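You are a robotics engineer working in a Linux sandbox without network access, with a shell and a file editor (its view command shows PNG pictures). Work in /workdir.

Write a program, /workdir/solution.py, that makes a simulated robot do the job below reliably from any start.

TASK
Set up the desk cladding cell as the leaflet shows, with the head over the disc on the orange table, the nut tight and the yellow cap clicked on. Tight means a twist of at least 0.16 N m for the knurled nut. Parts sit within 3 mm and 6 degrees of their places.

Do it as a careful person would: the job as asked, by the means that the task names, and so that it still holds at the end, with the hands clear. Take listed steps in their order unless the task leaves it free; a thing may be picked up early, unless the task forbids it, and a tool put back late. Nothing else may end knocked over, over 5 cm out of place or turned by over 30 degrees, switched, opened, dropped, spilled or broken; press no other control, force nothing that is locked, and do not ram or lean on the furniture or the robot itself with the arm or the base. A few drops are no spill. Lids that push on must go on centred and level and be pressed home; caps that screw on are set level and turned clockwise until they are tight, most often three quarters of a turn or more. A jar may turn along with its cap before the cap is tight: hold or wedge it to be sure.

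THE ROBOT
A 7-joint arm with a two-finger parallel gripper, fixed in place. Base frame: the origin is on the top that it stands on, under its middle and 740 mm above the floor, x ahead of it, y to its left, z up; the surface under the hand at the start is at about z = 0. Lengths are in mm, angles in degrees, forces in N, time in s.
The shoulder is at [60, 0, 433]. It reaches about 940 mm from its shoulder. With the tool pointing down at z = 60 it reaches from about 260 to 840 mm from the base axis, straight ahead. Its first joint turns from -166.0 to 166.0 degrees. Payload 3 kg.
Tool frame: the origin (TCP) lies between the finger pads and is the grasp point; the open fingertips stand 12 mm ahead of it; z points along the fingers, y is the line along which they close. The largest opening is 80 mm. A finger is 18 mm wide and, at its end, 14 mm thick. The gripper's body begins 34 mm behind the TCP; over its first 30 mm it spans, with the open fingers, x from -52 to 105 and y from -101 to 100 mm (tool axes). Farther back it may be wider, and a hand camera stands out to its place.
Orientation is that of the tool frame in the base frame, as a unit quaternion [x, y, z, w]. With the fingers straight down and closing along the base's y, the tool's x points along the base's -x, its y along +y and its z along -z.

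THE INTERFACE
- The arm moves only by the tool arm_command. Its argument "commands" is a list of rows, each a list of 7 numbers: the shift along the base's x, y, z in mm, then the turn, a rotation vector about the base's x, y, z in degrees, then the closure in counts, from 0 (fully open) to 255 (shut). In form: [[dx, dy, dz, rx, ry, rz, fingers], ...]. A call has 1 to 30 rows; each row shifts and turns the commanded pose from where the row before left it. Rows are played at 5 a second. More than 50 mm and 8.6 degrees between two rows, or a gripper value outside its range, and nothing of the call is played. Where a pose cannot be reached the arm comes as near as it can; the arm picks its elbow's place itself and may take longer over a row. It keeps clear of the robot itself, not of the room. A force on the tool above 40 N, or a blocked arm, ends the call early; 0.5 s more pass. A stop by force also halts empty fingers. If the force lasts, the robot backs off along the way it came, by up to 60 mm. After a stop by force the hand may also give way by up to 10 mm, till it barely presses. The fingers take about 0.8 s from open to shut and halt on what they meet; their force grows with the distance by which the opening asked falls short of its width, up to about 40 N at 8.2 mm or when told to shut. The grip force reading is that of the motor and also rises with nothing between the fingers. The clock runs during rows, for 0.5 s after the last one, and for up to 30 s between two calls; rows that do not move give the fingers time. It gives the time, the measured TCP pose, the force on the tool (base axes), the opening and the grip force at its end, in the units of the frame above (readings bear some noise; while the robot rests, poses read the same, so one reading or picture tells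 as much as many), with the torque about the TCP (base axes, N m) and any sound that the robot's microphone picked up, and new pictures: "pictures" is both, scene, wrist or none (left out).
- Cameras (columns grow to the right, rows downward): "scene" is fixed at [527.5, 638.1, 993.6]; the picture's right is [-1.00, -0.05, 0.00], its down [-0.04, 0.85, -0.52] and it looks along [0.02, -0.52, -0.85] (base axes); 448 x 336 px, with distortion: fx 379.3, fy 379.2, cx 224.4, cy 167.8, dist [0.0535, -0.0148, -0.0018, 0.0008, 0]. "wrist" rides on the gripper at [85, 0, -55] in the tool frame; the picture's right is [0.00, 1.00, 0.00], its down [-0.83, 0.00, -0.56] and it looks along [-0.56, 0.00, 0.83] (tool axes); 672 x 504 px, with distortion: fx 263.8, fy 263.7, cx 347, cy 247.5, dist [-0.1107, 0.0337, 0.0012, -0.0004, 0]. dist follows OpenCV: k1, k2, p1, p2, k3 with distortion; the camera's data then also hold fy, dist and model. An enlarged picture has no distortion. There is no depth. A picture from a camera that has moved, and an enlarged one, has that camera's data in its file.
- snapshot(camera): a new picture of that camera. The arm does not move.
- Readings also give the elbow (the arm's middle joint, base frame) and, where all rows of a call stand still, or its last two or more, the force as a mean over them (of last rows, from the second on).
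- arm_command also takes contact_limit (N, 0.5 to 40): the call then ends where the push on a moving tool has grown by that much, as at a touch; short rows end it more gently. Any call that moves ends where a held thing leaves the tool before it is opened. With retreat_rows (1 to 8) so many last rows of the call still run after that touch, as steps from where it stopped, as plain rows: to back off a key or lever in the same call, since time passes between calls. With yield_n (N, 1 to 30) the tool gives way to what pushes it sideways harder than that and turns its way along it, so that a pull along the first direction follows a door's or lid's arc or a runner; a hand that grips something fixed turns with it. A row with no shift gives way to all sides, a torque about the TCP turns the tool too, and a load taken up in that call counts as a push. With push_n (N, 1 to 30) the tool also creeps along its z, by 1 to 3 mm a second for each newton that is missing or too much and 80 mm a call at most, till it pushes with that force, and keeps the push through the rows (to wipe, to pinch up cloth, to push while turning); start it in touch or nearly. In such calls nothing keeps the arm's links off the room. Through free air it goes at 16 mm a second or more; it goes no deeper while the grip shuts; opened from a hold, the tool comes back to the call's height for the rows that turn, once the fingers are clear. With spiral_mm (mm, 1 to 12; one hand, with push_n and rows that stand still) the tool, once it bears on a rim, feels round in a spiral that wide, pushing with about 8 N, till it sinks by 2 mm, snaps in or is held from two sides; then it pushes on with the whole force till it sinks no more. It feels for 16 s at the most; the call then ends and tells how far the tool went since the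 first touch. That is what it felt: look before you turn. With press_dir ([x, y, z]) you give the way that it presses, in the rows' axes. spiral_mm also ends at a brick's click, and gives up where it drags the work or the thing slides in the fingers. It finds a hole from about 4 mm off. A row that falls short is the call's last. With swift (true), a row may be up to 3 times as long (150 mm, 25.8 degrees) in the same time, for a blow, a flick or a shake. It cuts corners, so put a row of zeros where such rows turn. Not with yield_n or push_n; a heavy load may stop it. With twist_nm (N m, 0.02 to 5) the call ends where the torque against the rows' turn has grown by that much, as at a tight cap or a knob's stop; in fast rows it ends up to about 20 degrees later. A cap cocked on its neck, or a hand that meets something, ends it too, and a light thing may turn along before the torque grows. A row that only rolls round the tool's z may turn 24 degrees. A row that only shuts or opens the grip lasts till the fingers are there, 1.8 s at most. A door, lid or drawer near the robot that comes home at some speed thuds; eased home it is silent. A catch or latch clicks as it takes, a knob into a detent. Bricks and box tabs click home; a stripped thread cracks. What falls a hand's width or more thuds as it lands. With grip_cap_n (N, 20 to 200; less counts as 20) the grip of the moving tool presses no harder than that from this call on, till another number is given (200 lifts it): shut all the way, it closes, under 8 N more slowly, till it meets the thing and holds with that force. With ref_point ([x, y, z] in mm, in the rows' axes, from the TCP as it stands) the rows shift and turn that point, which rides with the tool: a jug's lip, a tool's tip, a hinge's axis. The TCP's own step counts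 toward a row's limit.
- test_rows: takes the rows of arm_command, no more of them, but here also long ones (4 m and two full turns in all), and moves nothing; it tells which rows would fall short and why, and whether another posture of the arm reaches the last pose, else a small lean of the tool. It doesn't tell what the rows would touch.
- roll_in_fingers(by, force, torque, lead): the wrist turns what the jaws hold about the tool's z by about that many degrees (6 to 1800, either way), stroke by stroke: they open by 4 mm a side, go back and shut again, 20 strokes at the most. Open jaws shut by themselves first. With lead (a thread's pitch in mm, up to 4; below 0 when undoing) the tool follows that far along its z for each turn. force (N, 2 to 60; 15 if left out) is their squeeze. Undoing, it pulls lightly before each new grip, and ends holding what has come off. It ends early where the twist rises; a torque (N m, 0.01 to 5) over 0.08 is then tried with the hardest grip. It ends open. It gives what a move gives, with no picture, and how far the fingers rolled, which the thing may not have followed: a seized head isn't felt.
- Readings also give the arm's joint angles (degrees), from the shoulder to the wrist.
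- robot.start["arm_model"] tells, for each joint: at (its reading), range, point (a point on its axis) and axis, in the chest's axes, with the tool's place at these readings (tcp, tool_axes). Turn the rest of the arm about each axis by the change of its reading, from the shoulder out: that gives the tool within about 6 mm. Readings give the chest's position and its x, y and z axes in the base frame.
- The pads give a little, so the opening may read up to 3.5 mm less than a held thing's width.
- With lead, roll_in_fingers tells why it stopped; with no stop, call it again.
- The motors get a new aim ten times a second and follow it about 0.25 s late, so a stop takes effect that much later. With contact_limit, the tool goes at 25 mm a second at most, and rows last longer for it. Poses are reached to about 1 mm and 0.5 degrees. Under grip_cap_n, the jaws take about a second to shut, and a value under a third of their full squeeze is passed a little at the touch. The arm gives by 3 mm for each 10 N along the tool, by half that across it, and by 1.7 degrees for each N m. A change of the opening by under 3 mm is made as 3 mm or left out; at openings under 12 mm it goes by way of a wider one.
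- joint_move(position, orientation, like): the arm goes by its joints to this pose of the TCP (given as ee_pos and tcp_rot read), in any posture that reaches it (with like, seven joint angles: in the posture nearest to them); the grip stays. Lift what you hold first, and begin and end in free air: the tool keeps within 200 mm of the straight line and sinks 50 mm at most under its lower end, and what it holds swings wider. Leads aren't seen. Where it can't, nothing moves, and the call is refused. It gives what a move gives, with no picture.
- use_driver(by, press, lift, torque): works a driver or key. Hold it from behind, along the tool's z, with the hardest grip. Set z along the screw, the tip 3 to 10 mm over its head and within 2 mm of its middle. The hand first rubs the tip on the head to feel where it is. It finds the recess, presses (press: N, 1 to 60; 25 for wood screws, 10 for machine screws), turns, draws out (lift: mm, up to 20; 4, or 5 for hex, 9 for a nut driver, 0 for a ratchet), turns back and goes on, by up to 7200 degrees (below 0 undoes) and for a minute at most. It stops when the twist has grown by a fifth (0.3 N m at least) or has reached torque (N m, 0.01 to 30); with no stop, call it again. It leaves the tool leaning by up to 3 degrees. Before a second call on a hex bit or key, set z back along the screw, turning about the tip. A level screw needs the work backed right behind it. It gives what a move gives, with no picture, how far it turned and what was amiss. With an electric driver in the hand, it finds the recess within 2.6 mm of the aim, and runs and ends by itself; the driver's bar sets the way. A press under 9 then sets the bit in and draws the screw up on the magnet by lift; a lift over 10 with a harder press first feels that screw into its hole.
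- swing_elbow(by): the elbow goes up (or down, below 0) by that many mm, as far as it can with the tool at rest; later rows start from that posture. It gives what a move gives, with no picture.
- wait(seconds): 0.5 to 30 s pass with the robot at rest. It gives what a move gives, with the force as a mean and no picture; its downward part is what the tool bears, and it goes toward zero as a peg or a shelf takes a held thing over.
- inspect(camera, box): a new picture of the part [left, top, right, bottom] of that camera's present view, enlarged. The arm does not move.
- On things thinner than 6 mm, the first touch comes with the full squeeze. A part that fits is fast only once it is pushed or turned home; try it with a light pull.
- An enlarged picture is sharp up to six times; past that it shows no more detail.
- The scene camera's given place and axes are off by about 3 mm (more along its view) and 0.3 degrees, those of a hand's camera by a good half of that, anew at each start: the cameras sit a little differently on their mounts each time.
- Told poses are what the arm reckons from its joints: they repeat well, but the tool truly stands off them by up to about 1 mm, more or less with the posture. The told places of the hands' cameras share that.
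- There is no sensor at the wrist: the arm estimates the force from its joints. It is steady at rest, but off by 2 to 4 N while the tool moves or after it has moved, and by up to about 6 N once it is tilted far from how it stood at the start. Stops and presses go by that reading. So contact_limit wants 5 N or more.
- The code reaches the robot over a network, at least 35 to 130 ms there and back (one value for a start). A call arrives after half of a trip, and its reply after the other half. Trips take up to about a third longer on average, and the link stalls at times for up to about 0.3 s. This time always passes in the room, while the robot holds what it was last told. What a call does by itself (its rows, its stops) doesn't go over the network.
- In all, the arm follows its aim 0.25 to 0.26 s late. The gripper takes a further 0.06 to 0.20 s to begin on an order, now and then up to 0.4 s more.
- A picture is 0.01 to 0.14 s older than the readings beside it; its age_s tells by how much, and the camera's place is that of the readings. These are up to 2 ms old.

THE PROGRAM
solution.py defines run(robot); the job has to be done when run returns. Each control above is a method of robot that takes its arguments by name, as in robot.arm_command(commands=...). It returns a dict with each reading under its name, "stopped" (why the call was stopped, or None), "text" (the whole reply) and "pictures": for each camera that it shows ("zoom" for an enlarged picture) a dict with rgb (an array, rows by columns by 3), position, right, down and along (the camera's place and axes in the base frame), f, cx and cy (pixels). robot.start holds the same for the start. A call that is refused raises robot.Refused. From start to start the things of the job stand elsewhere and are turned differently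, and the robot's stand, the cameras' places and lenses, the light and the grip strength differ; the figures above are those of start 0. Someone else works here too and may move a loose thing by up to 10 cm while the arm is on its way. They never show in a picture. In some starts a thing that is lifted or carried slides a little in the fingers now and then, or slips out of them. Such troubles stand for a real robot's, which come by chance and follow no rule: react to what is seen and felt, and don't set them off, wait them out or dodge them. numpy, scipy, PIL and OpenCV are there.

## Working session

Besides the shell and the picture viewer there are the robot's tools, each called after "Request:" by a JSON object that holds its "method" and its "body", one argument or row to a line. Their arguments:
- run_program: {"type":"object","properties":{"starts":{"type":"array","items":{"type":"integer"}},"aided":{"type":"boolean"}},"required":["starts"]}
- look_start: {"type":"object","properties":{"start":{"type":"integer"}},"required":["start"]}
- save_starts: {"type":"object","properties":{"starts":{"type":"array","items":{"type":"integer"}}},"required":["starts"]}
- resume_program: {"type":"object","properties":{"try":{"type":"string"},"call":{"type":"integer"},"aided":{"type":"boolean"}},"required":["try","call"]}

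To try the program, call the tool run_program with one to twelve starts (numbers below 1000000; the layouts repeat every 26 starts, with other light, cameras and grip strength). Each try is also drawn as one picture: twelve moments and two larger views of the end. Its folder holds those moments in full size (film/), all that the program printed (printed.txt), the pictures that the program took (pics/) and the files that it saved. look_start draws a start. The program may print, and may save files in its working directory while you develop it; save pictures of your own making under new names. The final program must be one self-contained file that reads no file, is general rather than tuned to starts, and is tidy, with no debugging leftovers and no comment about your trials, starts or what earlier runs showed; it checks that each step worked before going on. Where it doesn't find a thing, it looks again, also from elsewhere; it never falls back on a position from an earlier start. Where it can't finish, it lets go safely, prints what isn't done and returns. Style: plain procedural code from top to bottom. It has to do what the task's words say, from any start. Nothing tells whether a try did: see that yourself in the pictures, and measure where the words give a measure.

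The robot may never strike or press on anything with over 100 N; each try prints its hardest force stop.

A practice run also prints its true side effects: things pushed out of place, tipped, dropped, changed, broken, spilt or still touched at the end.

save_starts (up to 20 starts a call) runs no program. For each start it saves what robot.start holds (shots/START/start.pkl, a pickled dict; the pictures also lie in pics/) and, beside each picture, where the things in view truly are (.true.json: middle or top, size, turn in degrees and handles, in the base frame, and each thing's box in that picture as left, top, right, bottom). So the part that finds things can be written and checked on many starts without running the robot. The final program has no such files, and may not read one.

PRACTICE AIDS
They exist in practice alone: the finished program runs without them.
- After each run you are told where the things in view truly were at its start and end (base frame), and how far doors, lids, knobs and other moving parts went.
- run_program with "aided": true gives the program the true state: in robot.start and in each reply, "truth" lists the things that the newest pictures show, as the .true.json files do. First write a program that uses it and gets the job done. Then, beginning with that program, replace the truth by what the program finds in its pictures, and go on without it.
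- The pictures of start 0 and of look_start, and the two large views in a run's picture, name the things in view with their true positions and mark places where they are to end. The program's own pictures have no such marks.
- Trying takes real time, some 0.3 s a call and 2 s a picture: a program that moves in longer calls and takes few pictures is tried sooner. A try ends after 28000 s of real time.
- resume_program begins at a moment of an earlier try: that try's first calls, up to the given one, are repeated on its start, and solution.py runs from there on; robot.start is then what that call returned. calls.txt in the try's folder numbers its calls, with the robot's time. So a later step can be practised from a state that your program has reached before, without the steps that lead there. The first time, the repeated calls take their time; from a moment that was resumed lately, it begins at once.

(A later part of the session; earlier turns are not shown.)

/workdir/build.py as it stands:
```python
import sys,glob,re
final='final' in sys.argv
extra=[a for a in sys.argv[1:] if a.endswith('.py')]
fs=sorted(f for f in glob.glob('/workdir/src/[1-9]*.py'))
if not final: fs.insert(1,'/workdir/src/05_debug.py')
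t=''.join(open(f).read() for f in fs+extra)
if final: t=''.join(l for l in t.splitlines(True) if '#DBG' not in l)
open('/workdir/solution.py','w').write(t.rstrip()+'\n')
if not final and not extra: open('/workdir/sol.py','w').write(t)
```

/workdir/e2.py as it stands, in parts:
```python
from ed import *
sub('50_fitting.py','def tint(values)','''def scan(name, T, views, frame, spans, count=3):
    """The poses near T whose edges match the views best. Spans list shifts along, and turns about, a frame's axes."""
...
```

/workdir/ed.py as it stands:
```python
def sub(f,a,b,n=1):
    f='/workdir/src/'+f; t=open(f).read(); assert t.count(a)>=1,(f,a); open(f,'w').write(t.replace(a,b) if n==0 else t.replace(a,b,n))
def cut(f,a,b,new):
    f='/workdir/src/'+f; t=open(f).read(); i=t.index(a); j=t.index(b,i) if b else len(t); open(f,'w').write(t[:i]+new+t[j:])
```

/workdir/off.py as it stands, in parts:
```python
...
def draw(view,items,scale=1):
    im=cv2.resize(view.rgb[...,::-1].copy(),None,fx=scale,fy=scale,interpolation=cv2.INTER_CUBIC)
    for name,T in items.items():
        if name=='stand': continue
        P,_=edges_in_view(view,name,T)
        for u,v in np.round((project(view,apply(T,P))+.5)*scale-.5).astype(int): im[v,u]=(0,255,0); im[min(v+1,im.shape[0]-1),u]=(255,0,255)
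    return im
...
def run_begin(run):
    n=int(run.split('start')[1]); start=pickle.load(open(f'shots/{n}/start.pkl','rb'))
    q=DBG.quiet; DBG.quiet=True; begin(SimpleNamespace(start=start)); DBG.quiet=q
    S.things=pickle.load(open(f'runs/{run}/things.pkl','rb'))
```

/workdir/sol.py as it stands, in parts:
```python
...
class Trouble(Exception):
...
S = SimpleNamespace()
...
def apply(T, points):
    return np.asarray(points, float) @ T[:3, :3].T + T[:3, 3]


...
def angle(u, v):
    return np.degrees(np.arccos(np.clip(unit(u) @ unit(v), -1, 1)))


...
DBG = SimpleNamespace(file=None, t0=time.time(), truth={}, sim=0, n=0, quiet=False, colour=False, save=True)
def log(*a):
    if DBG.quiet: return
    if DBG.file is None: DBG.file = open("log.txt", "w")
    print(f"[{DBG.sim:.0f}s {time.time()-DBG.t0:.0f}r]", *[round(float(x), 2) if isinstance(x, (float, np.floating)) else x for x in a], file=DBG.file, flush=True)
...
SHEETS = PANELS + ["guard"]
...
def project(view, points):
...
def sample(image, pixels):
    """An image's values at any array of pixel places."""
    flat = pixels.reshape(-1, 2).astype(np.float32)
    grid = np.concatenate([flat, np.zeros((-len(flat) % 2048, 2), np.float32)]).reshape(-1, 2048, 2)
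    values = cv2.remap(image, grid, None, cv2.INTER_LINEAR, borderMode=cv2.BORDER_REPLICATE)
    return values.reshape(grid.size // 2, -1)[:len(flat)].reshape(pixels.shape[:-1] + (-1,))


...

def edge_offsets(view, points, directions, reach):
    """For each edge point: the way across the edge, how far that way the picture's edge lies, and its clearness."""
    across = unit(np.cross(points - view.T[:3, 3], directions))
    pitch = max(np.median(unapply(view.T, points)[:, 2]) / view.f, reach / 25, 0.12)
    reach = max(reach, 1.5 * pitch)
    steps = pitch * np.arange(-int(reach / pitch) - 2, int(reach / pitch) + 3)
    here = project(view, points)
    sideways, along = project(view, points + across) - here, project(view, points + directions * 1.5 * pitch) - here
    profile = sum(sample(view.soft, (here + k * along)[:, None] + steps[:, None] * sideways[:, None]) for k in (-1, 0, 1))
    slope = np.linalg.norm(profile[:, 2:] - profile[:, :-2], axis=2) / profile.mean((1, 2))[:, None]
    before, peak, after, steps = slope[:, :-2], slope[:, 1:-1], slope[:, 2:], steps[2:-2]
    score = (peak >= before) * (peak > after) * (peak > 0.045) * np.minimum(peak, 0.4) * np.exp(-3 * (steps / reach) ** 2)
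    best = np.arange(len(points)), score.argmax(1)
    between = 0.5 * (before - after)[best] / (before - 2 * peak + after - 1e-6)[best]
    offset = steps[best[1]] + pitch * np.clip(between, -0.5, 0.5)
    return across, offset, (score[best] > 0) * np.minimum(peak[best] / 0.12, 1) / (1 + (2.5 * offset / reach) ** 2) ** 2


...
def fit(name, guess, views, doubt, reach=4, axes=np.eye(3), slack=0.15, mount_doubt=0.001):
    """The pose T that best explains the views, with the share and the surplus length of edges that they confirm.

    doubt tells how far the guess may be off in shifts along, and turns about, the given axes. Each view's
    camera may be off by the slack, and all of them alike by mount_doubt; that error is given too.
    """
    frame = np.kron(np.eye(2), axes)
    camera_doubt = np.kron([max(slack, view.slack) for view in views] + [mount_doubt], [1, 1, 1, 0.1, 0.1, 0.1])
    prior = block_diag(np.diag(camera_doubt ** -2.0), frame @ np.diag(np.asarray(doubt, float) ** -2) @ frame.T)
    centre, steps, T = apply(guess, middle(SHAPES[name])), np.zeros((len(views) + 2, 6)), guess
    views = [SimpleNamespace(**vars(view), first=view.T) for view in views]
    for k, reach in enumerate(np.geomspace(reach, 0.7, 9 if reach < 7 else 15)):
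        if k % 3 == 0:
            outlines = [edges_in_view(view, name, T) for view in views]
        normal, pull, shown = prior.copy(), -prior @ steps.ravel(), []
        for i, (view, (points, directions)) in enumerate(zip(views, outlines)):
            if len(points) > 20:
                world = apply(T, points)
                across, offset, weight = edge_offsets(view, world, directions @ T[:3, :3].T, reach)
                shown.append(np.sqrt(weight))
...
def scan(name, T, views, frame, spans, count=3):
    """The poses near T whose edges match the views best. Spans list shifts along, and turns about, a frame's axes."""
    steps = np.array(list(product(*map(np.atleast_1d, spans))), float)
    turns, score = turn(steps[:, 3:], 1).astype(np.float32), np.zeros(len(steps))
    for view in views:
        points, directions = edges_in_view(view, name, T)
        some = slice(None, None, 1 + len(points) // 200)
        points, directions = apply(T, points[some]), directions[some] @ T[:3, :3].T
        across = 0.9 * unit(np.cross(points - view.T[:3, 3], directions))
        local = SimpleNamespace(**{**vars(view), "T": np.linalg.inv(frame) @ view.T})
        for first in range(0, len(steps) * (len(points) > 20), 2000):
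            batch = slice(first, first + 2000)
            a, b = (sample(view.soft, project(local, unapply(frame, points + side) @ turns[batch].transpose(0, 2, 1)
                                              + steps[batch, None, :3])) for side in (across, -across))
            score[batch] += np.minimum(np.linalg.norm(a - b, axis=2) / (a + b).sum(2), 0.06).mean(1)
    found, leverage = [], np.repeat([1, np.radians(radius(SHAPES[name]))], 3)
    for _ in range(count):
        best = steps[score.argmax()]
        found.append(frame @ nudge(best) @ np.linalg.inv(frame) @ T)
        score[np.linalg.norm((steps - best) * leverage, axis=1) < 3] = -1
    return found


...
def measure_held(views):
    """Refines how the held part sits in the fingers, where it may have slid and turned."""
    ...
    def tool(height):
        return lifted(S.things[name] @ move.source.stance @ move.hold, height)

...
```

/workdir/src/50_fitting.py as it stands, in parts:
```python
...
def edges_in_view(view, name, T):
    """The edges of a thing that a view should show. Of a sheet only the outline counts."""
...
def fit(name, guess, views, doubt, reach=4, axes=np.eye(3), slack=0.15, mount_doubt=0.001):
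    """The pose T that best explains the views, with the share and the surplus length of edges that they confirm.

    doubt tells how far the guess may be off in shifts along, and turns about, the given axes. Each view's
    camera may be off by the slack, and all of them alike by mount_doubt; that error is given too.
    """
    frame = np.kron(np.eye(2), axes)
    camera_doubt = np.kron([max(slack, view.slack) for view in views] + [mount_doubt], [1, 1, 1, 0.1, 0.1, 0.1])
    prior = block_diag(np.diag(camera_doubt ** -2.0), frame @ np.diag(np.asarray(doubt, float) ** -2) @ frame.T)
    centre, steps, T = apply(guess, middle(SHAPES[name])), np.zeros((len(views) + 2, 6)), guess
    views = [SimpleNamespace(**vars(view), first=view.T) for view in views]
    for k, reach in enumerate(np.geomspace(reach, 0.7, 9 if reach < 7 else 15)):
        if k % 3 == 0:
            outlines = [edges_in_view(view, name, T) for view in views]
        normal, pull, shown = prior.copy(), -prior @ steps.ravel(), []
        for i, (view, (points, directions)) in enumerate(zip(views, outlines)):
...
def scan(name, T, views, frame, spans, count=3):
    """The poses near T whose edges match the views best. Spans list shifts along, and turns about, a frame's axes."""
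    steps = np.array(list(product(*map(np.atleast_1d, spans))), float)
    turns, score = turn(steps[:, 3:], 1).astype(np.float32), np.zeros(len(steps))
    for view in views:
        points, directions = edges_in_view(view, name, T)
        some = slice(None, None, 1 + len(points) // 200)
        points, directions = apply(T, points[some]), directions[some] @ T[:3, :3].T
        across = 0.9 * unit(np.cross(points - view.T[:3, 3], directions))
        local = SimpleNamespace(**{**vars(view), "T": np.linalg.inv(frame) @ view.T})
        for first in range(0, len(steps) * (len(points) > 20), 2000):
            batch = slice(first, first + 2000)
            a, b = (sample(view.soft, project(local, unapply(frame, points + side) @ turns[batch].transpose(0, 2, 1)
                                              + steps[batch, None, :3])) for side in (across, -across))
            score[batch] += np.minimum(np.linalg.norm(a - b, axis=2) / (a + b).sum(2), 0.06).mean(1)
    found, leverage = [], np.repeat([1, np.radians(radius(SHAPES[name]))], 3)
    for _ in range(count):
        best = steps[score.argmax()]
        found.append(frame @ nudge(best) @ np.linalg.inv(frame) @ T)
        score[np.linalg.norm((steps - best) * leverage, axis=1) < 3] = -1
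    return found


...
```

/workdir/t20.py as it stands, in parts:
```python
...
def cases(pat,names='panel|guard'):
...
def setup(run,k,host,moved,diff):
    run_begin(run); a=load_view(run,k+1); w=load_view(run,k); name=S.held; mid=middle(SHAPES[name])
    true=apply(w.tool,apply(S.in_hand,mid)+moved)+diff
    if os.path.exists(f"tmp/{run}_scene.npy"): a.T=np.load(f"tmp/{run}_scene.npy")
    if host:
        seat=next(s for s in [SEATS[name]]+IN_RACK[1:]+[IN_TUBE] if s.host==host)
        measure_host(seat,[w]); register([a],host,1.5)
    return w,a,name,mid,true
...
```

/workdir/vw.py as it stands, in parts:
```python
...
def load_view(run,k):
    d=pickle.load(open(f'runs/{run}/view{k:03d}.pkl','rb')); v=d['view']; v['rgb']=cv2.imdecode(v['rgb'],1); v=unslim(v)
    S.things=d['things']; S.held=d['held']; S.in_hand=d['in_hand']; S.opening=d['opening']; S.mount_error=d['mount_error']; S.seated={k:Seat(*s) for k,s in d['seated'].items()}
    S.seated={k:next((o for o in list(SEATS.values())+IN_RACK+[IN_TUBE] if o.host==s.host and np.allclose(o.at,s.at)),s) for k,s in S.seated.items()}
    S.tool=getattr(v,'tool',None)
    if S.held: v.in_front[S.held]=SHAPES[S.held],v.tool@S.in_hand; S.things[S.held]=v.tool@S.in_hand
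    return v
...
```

View /workdir/tmp/m.png

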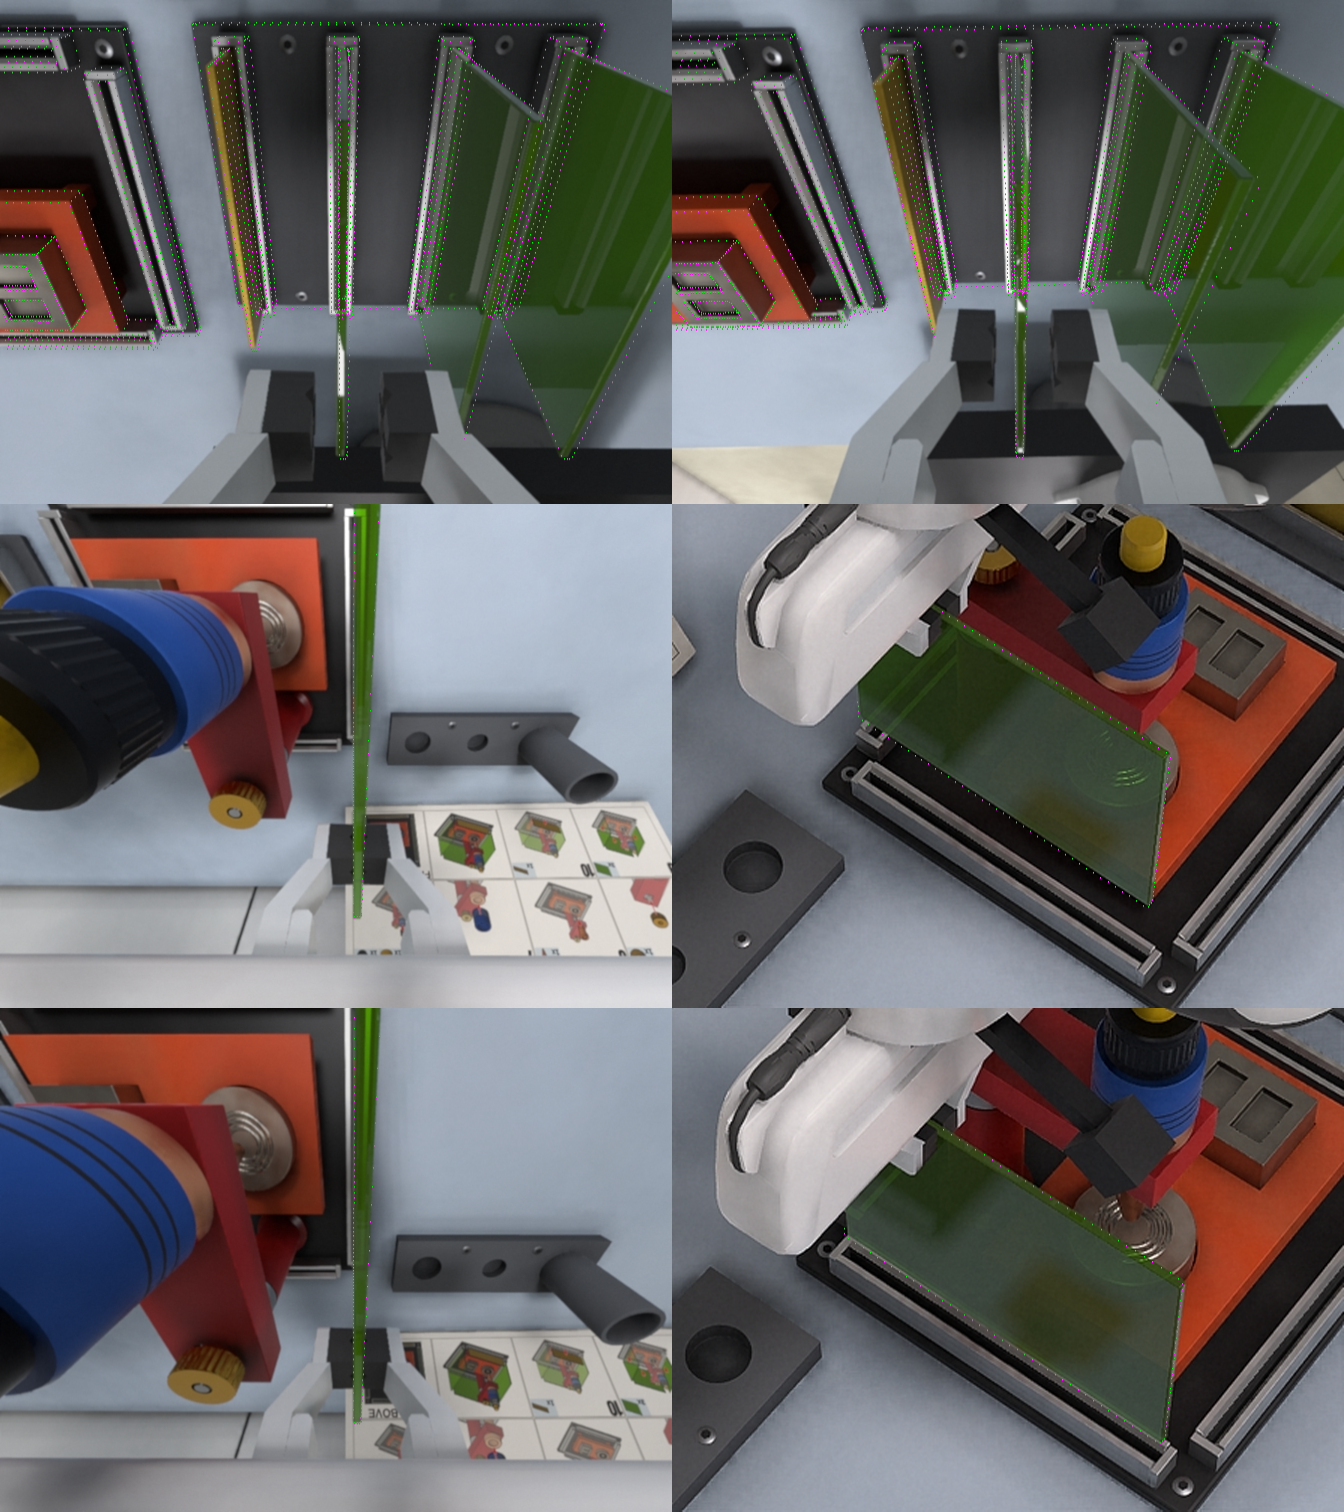

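```bash
cd /workdir && cat t20.py t21.py vw.py; ls runs | tail -30; ls runs/019_start4 | head -5
```

```text
from vw import *
import re
def cases(pat,names='panel|guard'):
    for f in sorted(glob.glob(f'runs/{pat}/log.txt')):
        run=f.split('/')[1]; views=[]; host=None
        for l in open(f):
            m=re.search(r'\bview (\d+)',l)
            if m: views.append(int(m[1])); host=None
            m=re.search(r'\] host (\w+)',l)
            if m: host=m[1]
            m=re.search(r'held ('+names+r').*? moved \[(.*?)\].*TRUE-EST \[(.*?)\] tilt (\d+)',l)
            if m: yield run,views[-2],host,np.array(m[2].split(),float),np.array(m[3].split(),float),int(m[4])
def setup(run,k,host,moved,diff):
    run_begin(run); a=load_view(run,k+1); w=load_view(run,k); name=S.held; mid=middle(SHAPES[name])
    true=apply(w.tool,apply(S.in_hand,mid)+moved)+diff
    if os.path.exists(f"tmp/{run}_scene.npy"): a.T=np.load(f"tmp/{run}_scene.npy")
    if host:
        seat=next(s for s in [SEATS[name]]+IN_RACK[1:]+[IN_TUBE] if s.host==host)
        measure_host(seat,[w]); register([a],host,1.5)
    return w,a,name,mid,true
if __name__=='__main__':
  DBG.quiet=True
  for run,k,host,moved,diff,tilt in cases('017_*'):
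    w,a,name,mid,true=setup(run,k,host,moved,diff); T0=w.tool@S.in_hand; T0=pose(true-apply(T0,mid))@T0; out=[]
    if abs(angle(T0[:3,2],Z)-tilt)>2: continue
    old=SHAPES[name]
    for th in 2,1.9,1.8,1.7:
        SHAPES[name]=(box(0,0,0,old[0][4],85,th),)
        r=fit(name,T0,[w],[2,.3,3,.3,.5,.3],4,w.tool[:3,:3],.05); out.append(f"{(apply(r.T,mid)-true)[2]:5.1f} {r.share:.2f}")
    SHAPES[name]=old
    r=fit(name,T0,[a],[2,.3,3,.3,2,.3],4,w.tool[:3,:3],.05)
    print(run[4:],k,name,' | '.join(out),'  scene',T0[:3,:3].T@(apply(r.T,mid)-true),round(r.share,2))
from t20 import *
import sol
DBG.quiet=True
for run,k,host,moved,diff,tilt in cases('017_*'):
    w,a,name,mid,true=setup(run,k,host,moved,diff); t=time.time()
    try: measure_held([w,a]); tr=''
    except Trouble: tr='slid'
    T=w.tool@S.in_hand; r=fit(name,T,[w,a],[.1]*6,1.5)
    print(run[4:],k,name,'old',diff,'new',(true-apply(T,mid)).round(1),round(r.share,2),round(r.newest,2),tilt,round(angle(T[:3,2],Z),1),tr,round(time.time()-t,1))
from off import *
# usage: vw.py run out scale n1 n2 ... : draws the model over saved views
def load_view(run,k):
    d=pickle.load(open(f'runs/{run}/view{k:03d}.pkl','rb')); v=d['view']; v['rgb']=cv2.imdecode(v['rgb'],1); v=unslim(v)
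    S.things=d['things']; S.held=d['held']; S.in_hand=d['in_hand']; S.opening=d['opening']; S.mount_error=d['mount_error']; S.seated={k:Seat(*s) for k,s in d['seated'].items()}
    S.seated={k:next((o for o in list(SEATS.values())+IN_RACK+[IN_TUBE] if o.host==s.host and np.allclose(o.at,s.at)),s) for k,s in S.seated.items()}
    S.tool=getattr(v,'tool',None)
    if S.held: v.in_front[S.held]=SHAPES[S.held],v.tool@S.in_hand; S.things[S.held]=v.tool@S.in_hand
    return v
if __name__=='__main__':
    run=sys.argv[1]; run_begin(run); ims=[]
    for k in sys.argv[2:]:
        v=load_view(run,int(k)); ims.append(draw(v,S.things if '+' not in k else {}))
    ims+=[ims[0]*0]*(len(ims)%2)
    cv2.imwrite('tmp/m.png',np.vstack([np.hstack(ims[i:i+2]) for i in range(0,len(ims),2)])); print(ims[0].shape)
010_start0
010_start2
011_start0
011_start2
012_start0
012_start1
012_start19
012_start3
012_start4
012_start5
012_start7
012_start8
013_start7
014_start7
015_start7
016_start5
017_start0
017_start4
017_start5
017_start8
018_start8
019_start1
019_start12
019_start13
019_start19
019_start4
019_start5
019_start7
019_start8
020_start13
calls.txt
film
film.png
log.txt
pics
```

```bash
cd /workdir && grep -h "held \(guard\)" runs/019_*/log.txt | wc -l; for r in 5 7 12 19; do python3 lg.py 019_start$r 'held guard|view' 850:2000 | grep -B2 "held guard" | head -4; done
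cat > t25.py <<'E'
from vw import *
ims=[]
for a in sys.argv[1:]:
    run,k=a.split(':'); run_begin(run); v=load_view(run,int(k))
    L=np.log(v.soft); g=L@[-.5,1,-.5] if S.held!='guard' else L@[.5,.5,-1]
    ims+=[cv2.resize(v.rgb[...,::-1],(448,336)),cv2.resize(cv2.cvtColor(np.clip(128+g*(400 if S.held!='guard' else 200),0,255).astype(np.uint8),cv2.COLOR_GRAY2BGR),(448,336))]
cv2.imwrite('tmp/m.png',np.vstack([np.hstack(ims[i:i+4]) for i in range(0,len(ims),4)]))
E
```

```text
22
863 view 128
863 view 129
863 held guard share 0.81 4 moved [0.16 -0.04 -0.91] [-0.09 0.47 0.14] first 0.81 0.92 TRUE-EST [-0.1 0.1 1.] tilt 1/0.6
868 view 130
906 view 128
906 view 129
906 held guard share 0.77 4 moved [-0.34 -0.15 0.05] [-0.12 0.77 0.11] first 0.77 0.94 TRUE-EST [0.3 -0.3 0.8] tilt 0/0.8
910 view 130
875 view 129
875 view 130
875 held guard share 0.83 4 moved [0.35 0.06 -0.49] [-0.07 0.15 0.2] first 0.83 0.89 TRUE-EST [0.1 -0.5 0.2] tilt 0/0.2
879 view 131
```

```bash
cd /workdir && python3 lg.py 019_start5 'held guard|view|TROUBLE|seat' 900:2000 | head -60; python3 t25.py 019_start4:109 019_start4:110 019_start4:96 019_start4:98 019_start7:129 019_start7:128 019_start12:129 019_start19:130
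```

```text
== 019_start5
928 view 134
930 view 135
958 view 136
958 view 137
958 held guard share 0.69 4 moved [3.14 -0.04 -1.52] [-0.07 8.66 0.08] first 0.52 0.55 TRUE-EST [0.6 1.5 -0.6] tilt 8/8.8
958 TROUBLE the guard has slid in the fingers
1004 view 138
1004 view 139
1004 held guard share 0.71 4 moved [1.3 0.14 3.74] [-0.26 -4.99 0.05] first 0.45 0.24 TRUE-EST [-0.5 0.2 0.] tilt 5/4.8
1004 TROUBLE the guard has slid in the fingers
1031 view 140
1031 view 141
1031 held guard share 0.66 4 moved [-0.44 -0.14 -1.16] [0.27 -0. 0.03] first 0.66 0.65 TRUE-EST [-0.5 0.3 -1.4] tilt 0/0.2
1035 view 142
1035 view 143
1035 held guard share 0.7 4 moved [0.49 -0.04 0.16] [0.33 0.04 0.03] first 0.7 0.73 TRUE-EST [0.2 -0.5 -0.7] tilt 0/0.5
1054 view 144
1054 view 145
1054 at seat guard rack [0.85 0.85 0.57 0.72] [-0.01 -1.24 -2.] [-0.47 0.17 -0.06]
1054 seated guard 2.36 0.5 TRUE-EST [-0.5 0.9 1.6] tilt 0/0.5
1081 view 146
1083 view 147
1102 view 148
1102 view 149
1102 held guard share 0.8 4 moved [1.3 -0.05 -0.65] [-0.03 -0.39 0.15] first 0.8 0.92 TRUE-EST [0.3 -1. 0.2] tilt 0/0.4
1106 view 150
1106 view 151
1106 held guard share 0.62 4 moved [0.78 -0.13 0.3] [0.1 -0.52 0.04] first 0.62 0.57 TRUE-EST [-0.1 -1.5 0.9] tilt 0/0.6
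1132 view 152
1132 view 153
1132 at seat guard plate [0.86 0.86 0.86 0.86] [0.98 -0.04 -0.4] [0.58 0. -0.21]
1132 seated guard 1.06 0.62 TRUE-EST [-0.4 -0.5 0.8] tilt 0/0.6
```

View /workdir/tmp/m.png

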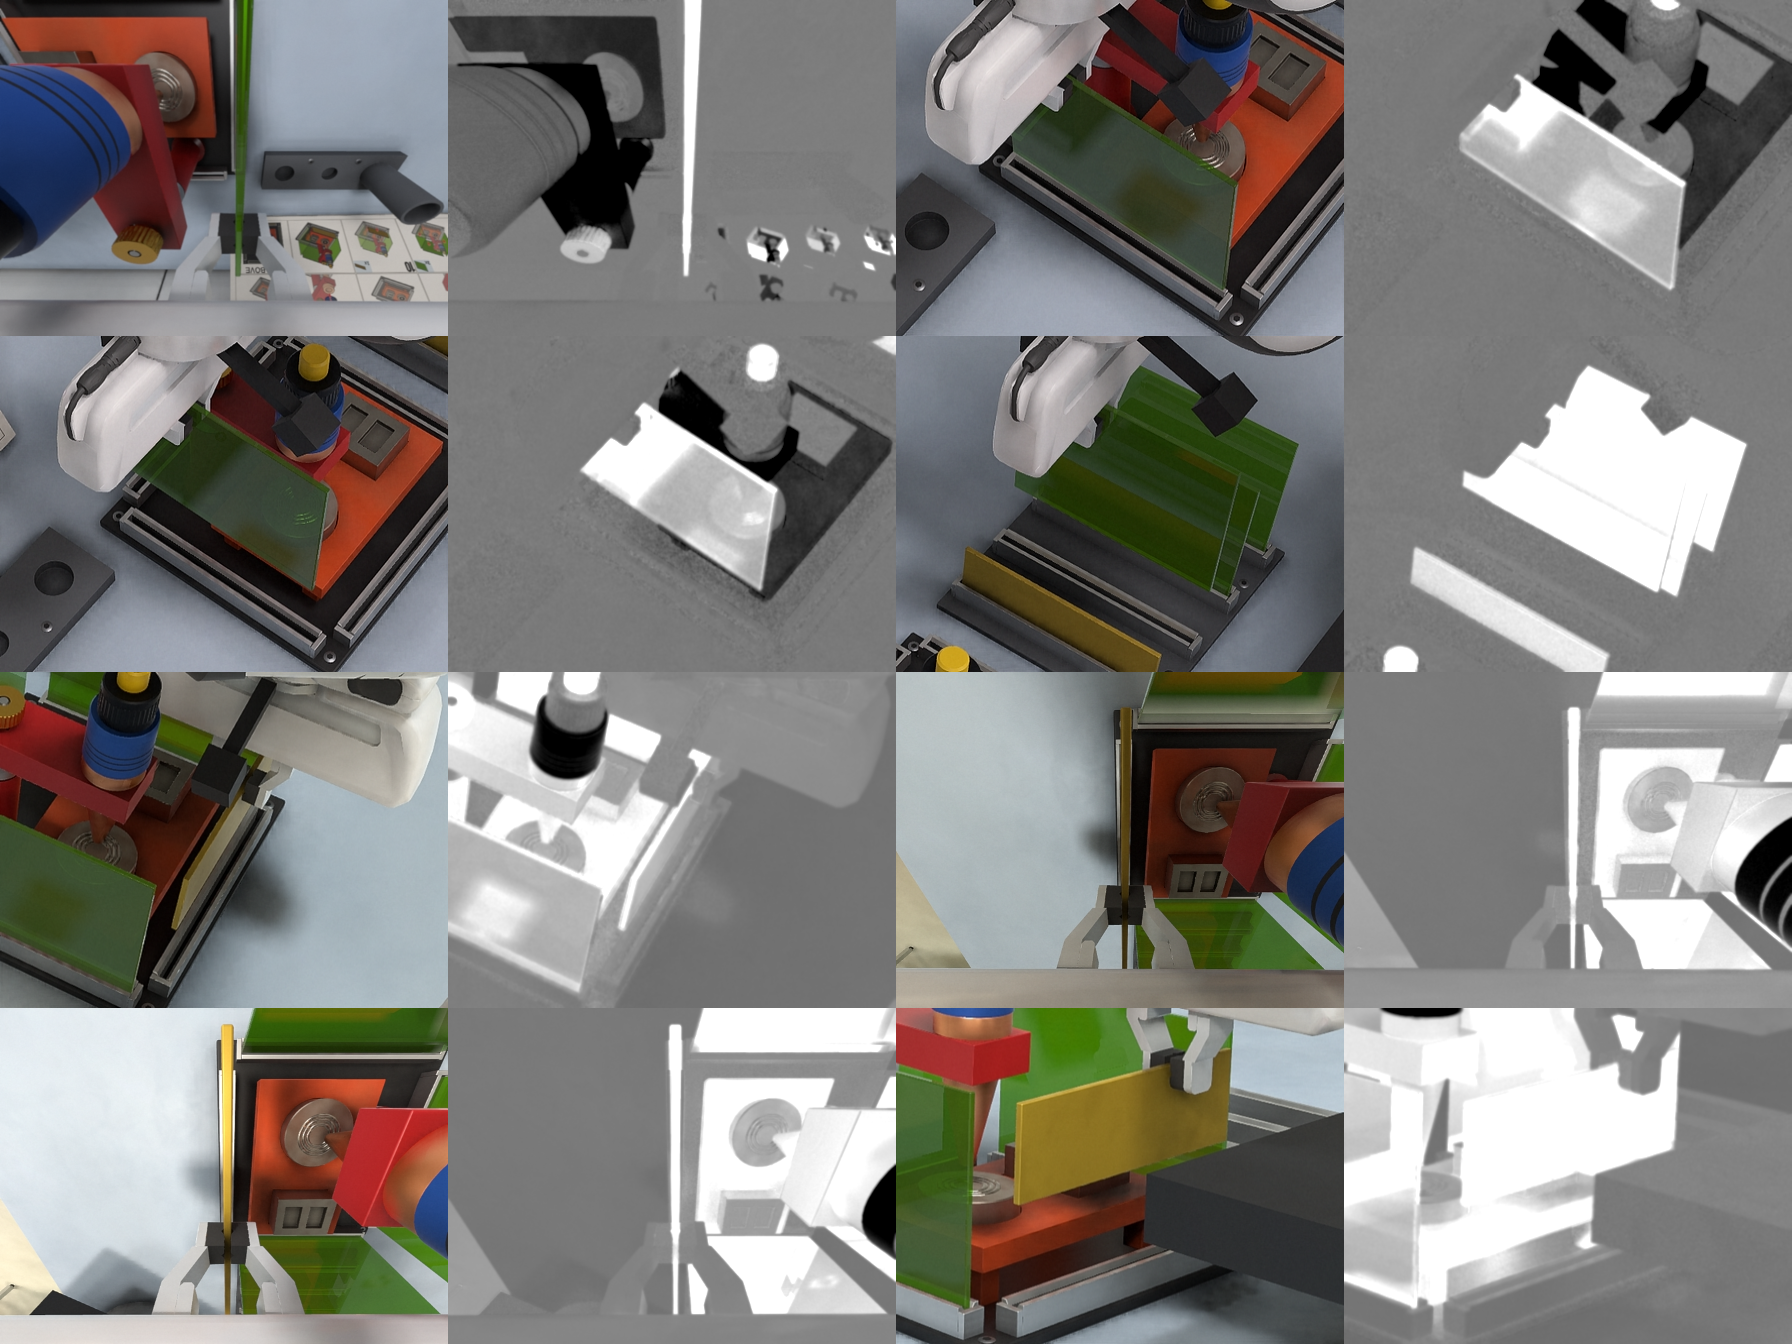

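```bash
cd /workdir && cp -r src tmp/src_0530 && python3 - <<'E'
from ed import *
sub('50_fitting.py','''def edge_offsets(''','''def suited(name, view):
    """A copy of a view to fit a thing to. Sheets are told from the bright rails behind them by hue alone."""
    soft = view.soft / view.soft.sum(2, keepdims=True) if name in SHEETS else view.soft
    return SimpleNamespace(**{**vars(view), "soft": soft, "first": view.T})


def edge_offsets(''')
sub('50_fitting.py','''    views = [SimpleNamespace(**vars(view), first=view.T) for view in views]
''','''    views = [suited(name, view) for view in views]
''')
sub('50_fitting.py','''        local = SimpleNamespace(**{**vars(view), "T": np.linalg.inv(frame) @ view.T})
''','''        local = suited(name, view)
        local.T = np.linalg.inv(frame) @ view.T
''')
sub('50_fitting.py','a, b = (sample(view.soft, project(local','a, b = (sample(local.soft, project(local')
E
python3 build.py; cat > t21.py <<'E'
from t20 import *
import sol
DBG.quiet=True
E=[]
for run,k,host,moved,diff,tilt in cases(sys.argv[1]):
    w,a,name,mid,true=setup(run,k,host,moved,diff); t=time.time()
    try: measure_held([w,a]); tr=''
    except Trouble: tr='slid'
    T=w.tool@S.in_hand; r=fit(name,T,[w,a],[.1]*6,1.5); R=T[:3,:3].T
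    e=R@(true-apply(T,mid)); E.append([*(R@diff),*e])
    if np.abs(e).max()>1.3 or tr or '-v' in sys.argv: print(run[4:],k,name,'old',(R@diff).round(1),'new',e.round(1),round(r.share,2),round(r.newest,2),tilt,round(angle(T[:3,2],Z),1),tr,round(time.time()-t,1))
E=np.array(E); print(len(E),'rms',np.sqrt((E**2).mean(0)),'median',np.median(np.abs(E),0),'mean',E.mean(0))
E
(python3 t21.py '019_start[4578]' > tmp/a.txt &  python3 t21.py '019_start1?' > tmp/b.txt; wait); cat tmp/a.txt tmp/b.txt
```

```text
start4 95 panel 1 old [-2.3 -0.8  6.6] new [-1.7 -0.9  7.4] 0.59 0.35 1 0.5 slid 1.0
start4 97 panel 1 old [-0.4 -0.4 -1. ] new [-0.1 -0.6 -1.4] 0.65 0.8 4 3.7 slid 1.0
start4 111 panel 1 old [-1.3 -0.3  0.7] new [-1.  -0.6  0.6] 0.66 0.75 0 0.5 slid 1.1
start4 115 panel 1 old [-0.8 -1.3  5.9] new [-1.6 -1.   0.5] 0.6 0.69 0 0.4  1.0
start4 117 panel 1 old [-2.4 -0.9  0.1] new [-0.8 -1.   0.1] 0.66 0.76 0 0.6 slid 1.0
start4 119 panel 1 old [-0.7 -0.1  0.6] new [-2.6 -0.7 -0.7] 0.6 0.6 1 0.5  1.1
start5 128 guard old [-0.1 -0.1  1. ] new [ 0.  -0.1  1.7] 0.65 0.7 1 0.3  0.9
start5 136 guard old [-1.4  0.6 -0.8] new [ 2.2  0.6 -2.2] 0.62 0.48 8 9.5 slid 0.9
start5 138 guard old [ 0.5 -0.2 -0. ] new [ 4.9 -0.1  0.9] 0.52 0.59 5 4.9 slid 0.9
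start5 140 guard old [-0.5  0.3 -1.4] new [ 1.6  0.3 -1.6] 0.59 0.57 0 0.4  1.0
start7 112 guard old [0.6 0.4 0.3] new [0.7 0.3 1.5] 0.69 0.73 0 0.3  0.7
start7 114 guard old [ 1.1  0.1 -0.2] new [1.4 0.1 0.7] 0.71 0.8 0 0.2  0.8
start7 128 guard old [ 0.3 -0.3  0.8] new [ 0.5 -0.2  1.3] 0.59 0.46 0 0.9  0.6
38 rms [1.06 0.52 2.02 1.27 0.54 1.48] median [0.49 0.4  0.65 0.68 0.43 0.65] mean [-0.21  0.05  0.88  0.05 -0.01  0.47]
start12 107 panel 2 old [0.6 0.1 0.3] new [1.8 0.1 0.9] 0.44 0.5 0 0.6  1.1
start19 107 panel 2 old [-0.5  0.3  0.2] new [8.1 0.4 7.2] 0.55 0.51 0 0.4 slid 1.1
start19 113 guard old [1.4 0.  0.2] new [ 1.5 -0.1 -0. ] 0.68 0.66 0 0.6  1.0
start19 115 guard old [ 1.8  0.2 -0.1] new [ 2.1  0.3 -0.1] 0.63 0.6 0 0.4  1.1
22 rms [0.63 0.36 0.33 1.92 0.44 1.62] median [0.35 0.13 0.25 0.6  0.14 0.41] mean [0.16 0.1  0.12 0.63 0.12 0.56]
```

```bash
cd /workdir && cat > t26.py <<'E'
from t20 import *
DBG.quiet=True
ims=[]
for a_ in sys.argv[1:]:
  r_,k_=a_.split(':')
  for run,k,host,moved,diff,tilt in cases(r_):
    if k!=int(k_): continue
    w,a,name,mid,true=setup(run,k,host,moved,diff)
    try: measure_held([w,a])
    except Trouble: pass
    T=w.tool@S.in_hand
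    for v in w,a:
        im=draw(v,{name:T},672/v.rgb.shape[1]); 
        ims.append(cv2.resize(im,(672,504)))
cv2.imwrite('tmp/m.png',np.vstack([np.hstack(ims[i:i+2]) for i in range(0,len(ims),2)]))
E
python3 t26.py 019_start19:107 019_start4:95 019_start5:138
```

```text
(no output)
```

View /workdir/tmp/m.png

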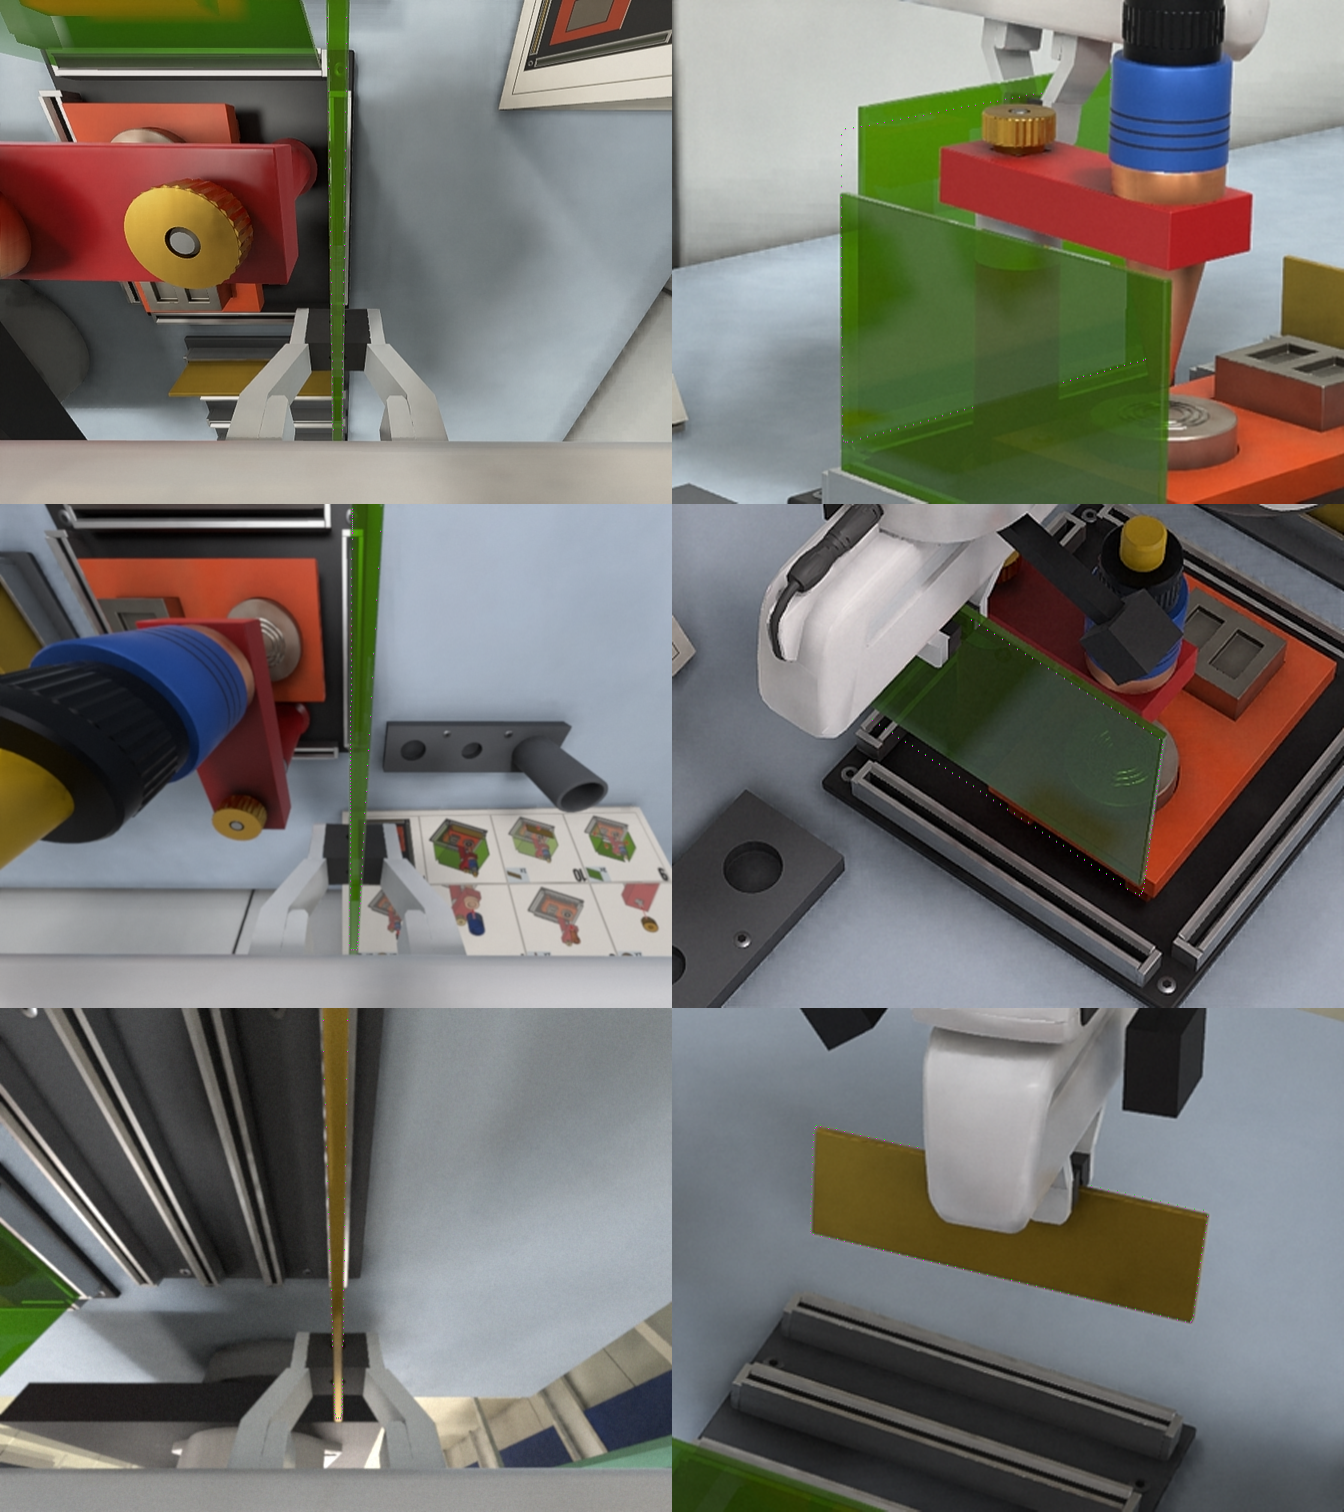

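```bash
cd /workdir && python3 - <<'E'
from ed import *
cut('50_fitting.py','def suited(','def edge_offsets(','''def copies(name, views):
    """Copies of the views to fit a thing to. A sheet is also told from the bright rails behind it by hue alone."""
    return [SimpleNamespace(**{**vars(view), "soft": soft, "first": view.T}) for view in views
            for soft in ([view.soft / view.soft.sum(2, keepdims=True)] if name in SHEETS else []) + [view.soft]]


''')
sub('50_fitting.py','''    views = [suited(name, view) for view in views]
''','')
sub('50_fitting.py','''    frame = np.kron(np.eye(2), axes)
''','''    views, frame = copies(name, views), np.kron(np.eye(2), axes)
''')
sub('50_fitting.py','''    for view in views:
        points, directions = edges_in_view(view, name, T)
        some''','''    for view in copies(name, views):
        points, directions = edges_in_view(view, name, T)
        some''')
sub('50_fitting.py','''        local = suited(name, view)
        local.T = np.linalg.inv(frame) @ view.T
''','''        view.T = np.linalg.inv(frame) @ view.T
''')
sub('50_fitting.py','a, b = (sample(local.soft, project(local','a, b = (sample(view.soft, project(view')
E
python3 build.py; (python3 t21.py '019_start[4578]' > tmp/a.txt &  (python3 t21.py '019_start1?'; python3 t21.py '017*') > tmp/b.txt; wait); cat tmp/a.txt tmp/b.txt
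```

```text
start4 95 panel 1 old [-2.3 -0.8  6.6] new [-1.9 -0.9  7.1] 0.54 0.43 1 0.6 slid 1.9
start4 97 panel 1 old [-0.4 -0.4 -1. ] new [-0.2 -0.5 -1.4] 0.65 0.79 4 3.7 slid 1.9
start4 107 panel 1 old [-2.7 -0.2  1. ] new [-1.8 -0.3  0.8] 0.65 0.57 0 0.3  1.9
start4 109 panel 1 old [-0.7 -0.5  7. ] new [-1.7 -0.4  0.5] 0.64 0.7 0 0.5  2.0
start4 111 panel 1 old [-1.3 -0.3  0.7] new [-1.2 -0.4  0.7] 0.64 0.64 0 0.5 slid 2.1
start4 115 panel 1 old [-0.8 -1.3  5.9] new [-1.5 -1.1  0.3] 0.64 0.66 0 0.4  2.0
start4 117 panel 1 old [-2.4 -0.9  0.1] new [-1.1 -1.   0.3] 0.69 0.74 0 0.5 slid 2.1
start5 136 guard old [-1.4  0.6 -0.8] new [ 0.7  0.6 -1.4] 0.66 0.64 8 9.1 slid 1.0
start5 138 guard old [ 0.5 -0.2 -0. ] new [ 4.8 -0.2  1.4] 0.64 0.8 5 4.9 slid 1.0
start5 140 guard old [-0.5  0.3 -1.4] new [ 1.8  0.3 -1.1] 0.65 0.66 0 0.3  1.2
38 rms [1.06 0.52 2.02 1.18 0.54 1.36] median [0.49 0.41 0.65 0.62 0.42 0.6 ] mean [-0.21  0.05  0.88  0.04  0.04  0.55]
start19 113 guard old [1.4 0.  0.2] new [1.6 0.  0.2] 0.68 0.76 0 0.4  1.9
start19 115 guard old [ 1.8  0.2 -0.1] new [ 1.9  0.3 -0.1] 0.64 0.64 0 0.4  1.9
22 rms [0.63 0.36 0.33 0.78 0.41 0.44] median [0.35 0.13 0.25 0.44 0.13 0.27] mean [0.16 0.1  0.12 0.2  0.13 0.14]
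start0 97 panel 2 old [ 0.3  1.4 -0.6] new [ 4.1  1.7 -1. ] 0.58 0.85 0 0.4 slid 2.2
start0 113 panel 3 old [ 1.8  0.7 -0.9] new [-2.6  0.8 -1.3] 0.8 0.91 0 0.6 slid 0.9
start0 115 panel 3 old [-0.6  0.6 -0.5] new [-3.4  0.7 -0.2] 0.79 0.84 0 0.1 slid 1.4
start0 125 guard old [-0.5  0.1  1.2] new [ 1.1  0.3 -0.3] 0.7 0.92 4 4.4 slid 1.7
start5 101 panel 1 old [-0.7 -0.4  5.1] new [-0.3 -0.2  1.3] 0.7 0.78 5 4.7 slid 1.7
start5 103 panel 1 old [-1.1 -0.4  4.9] new [ 0.2 -0.3  1.1] 0.66 0.65 0 0.3 slid 1.3
start8 120 panel 1 old [-1.1 -0.9 -2.2] new [ 1.2 -0.8  0.2] 0.65 0.85 4 4.2 slid 1.3
start8 124 panel 1 old [-2.8 -0.4 -1.3] new [ 0.2 -0.4  1.5] 0.64 0.73 0 0.1 slid 1.4
start8 128 panel 1 old [-1.1 -0.7 -1.6] new [-0.6 -0.4 -1.8] 0.61 0.82 0 0.2  1.3
start8 130 panel 1 old [-1.7 -0.5 -1.5] new [-0.4 -0.9  0.5] 0.6 0.85 4 3.7 slid 1.4
start8 144 panel 1 old [-2.9 -0.5  3.2] new [ 0.9 -0.7  0.8] 0.65 0.86 1 0.8 slid 1.9
start8 148 panel 1 old [-2.5 -0.2  3.2] new [ 0.8 -0.2  0.7] 0.62 0.8 0 0.4 slid 1.3
start8 150 panel 1 old [-1.9 -0.4  3.5] new [ 1.2 -0.2  0.8] 0.67 0.91 0 0.4 slid 1.4
start8 166 panel 1 old [2.7 0.8 6.9] new [-0.2  0.8  0.9] 0.77 0.9 0 0.3 slid 1.6
start8 168 panel 1 old [3.2 0.4 6. ] new [-0.2  0.6  0.6] 0.72 0.82 0 0.3 slid 1.6
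start8 170 panel 1 old [2.5 0.8 7.1] new [-0.1  0.8  0.9] 0.78 0.9 0 0.2 slid 1.6
start8 172 panel 1 old [1.7 1.1 5.6] new [0.  1.3 0.1] 0.74 0.84 0 0.5 slid 1.3
start8 174 panel 1 old [0.6 0.6 6. ] new [-0.3  0.5  1.2] 0.82 0.86 0 0.2 slid 1.2
41 rms [1.73 0.56 3.07 1.11 0.6  0.79] median [1.34 0.43 1.5  0.59 0.43 0.67] mean [-0.57  0.05  1.61 -0.08  0.11  0.34]
```

```bash
cd /workdir && python3 lg.py 019_start5 'register|host' 950:1040; cat > t27.py <<'E'
from t20 import *
import sol
for run,k,host,moved,diff,tilt in cases('019_start5'):
    if k not in (136,138,140): continue
    DBG.quiet=False; DBG.file=sys.stdout; DBG.save=False
    w,a,name,mid,true=setup(run,k,host,moved,diff)
    T0=w.tool@S.in_hand
    print(k,'tool',w.tool[:3,3],'true',true,'prior',apply(T0,mid), T0[:3,0])
    try: measure_held([w,a])
    except Trouble: pass
    T=w.tool@S.in_hand
    for vs in [w],[a]:
        r=fit(name,T,vs,[3,.3,3,.3,2,.3],3,w.tool[:3,:3],.05); print(T[:3,:3].T@(true-apply(r.T,mid)),r.share)
E
python3 t27.py 2>&1 | cut -c1-200
```

```text
== 019_start5
958 host plate share 0.5 moved [-0.38 0.03 -0.63] [0.29 -0.24 0.03]
958 register plate 0.51 [-2.13 1.57 -2.32] [0.49 0.51 0.36]
1004 host rack share 0.61 moved [1.76 0.21 2.03] [-0.23 0.02 -0.07]
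1004 register rack 0.45 [-1.35 1.16 -0.28] [0.42 0.38 0.45]
1031 host rack share 0.61 moved [-2.1 -0.6 0.75] [-0.32 -0.05 -0.02]
1031 register rack 0.49 [-0.03 2.55 -0.25] [0.49 0.38 0.38]
1035 host rack share 0.61 moved [-1.23 0.17 -0.33] [-0.38 -0.06 -0.03]
1035 register rack 0.51 [-1.1 1.81 -0.46] [0.51 0.31 0.48]
[0s 0r] host plate share 0.5 moved [-0.38  0.03 -0.63] [ 0.29 -0.24  0.03]
[0s 1r] register plate 0.51 [-2.13  1.57 -2.32] [0.49, 0.51, 0.36]
136 tool [212.5 231.4 125.4] true [212.98 256.04 100.95] prior [212.44 251.41 100.02] [ 0. -1. -0.]
[0s 3r] held guard share 0.65 4 moved [ 5.13 -0.05 -2.39] [-0.11  8.88  0.14] first 0.48 0.58 unseen
[ 0.63  0.62 -0.96] 0.7512734301224916
[ 0.35  0.59 -2.37] 0.5513383435606534
[0s 3r] host rack share 0.61 moved [1.91 0.21 1.58] [-0.23  0.02 -0.07]
[0s 3r] register rack 0.41 [ 3.15  0.39 -0.61] [0.41, 0.39, 0.4]
138 tool [306.5 -89.3 123.9] true [326.02 -89.02  92.95] prior [325.79 -89.1   96.84] [-1. -0. -0.]
[0s 5r] held guard share 0.64 4 moved [5.64 0.13 4.92] [-0.24 -5.1   0.11] first 0.5 0.5 unseen
[ 4.2  -0.2   0.99] 0.6012012561166195
[ 4.71 -0.24  1.47] 0.731116721937637
[0s 5r] host rack share 0.61 moved [-2.06 -0.6   0.12] [-0.32 -0.05 -0.02]
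[0s 6r] register rack 0.42 [-2.95  0.61 -0.18] [0.41, 0.42, 0.41]
140 tool [349.7 -89.  128.4] true [327.04 -89.02  99.01] prior [327.18 -89.18  99.22] [1. 0. 0.]
[0s 7r] held guard share 0.64 4 moved [ 1.91 -0.15 -0.99] [0.13 0.37 0.09] first 0.58 0.66 unseen
[ 1.41  0.3  -1.04] 0.680688759123813
[ 1.72  0.35 -1.55] 0.6022748952675538
```

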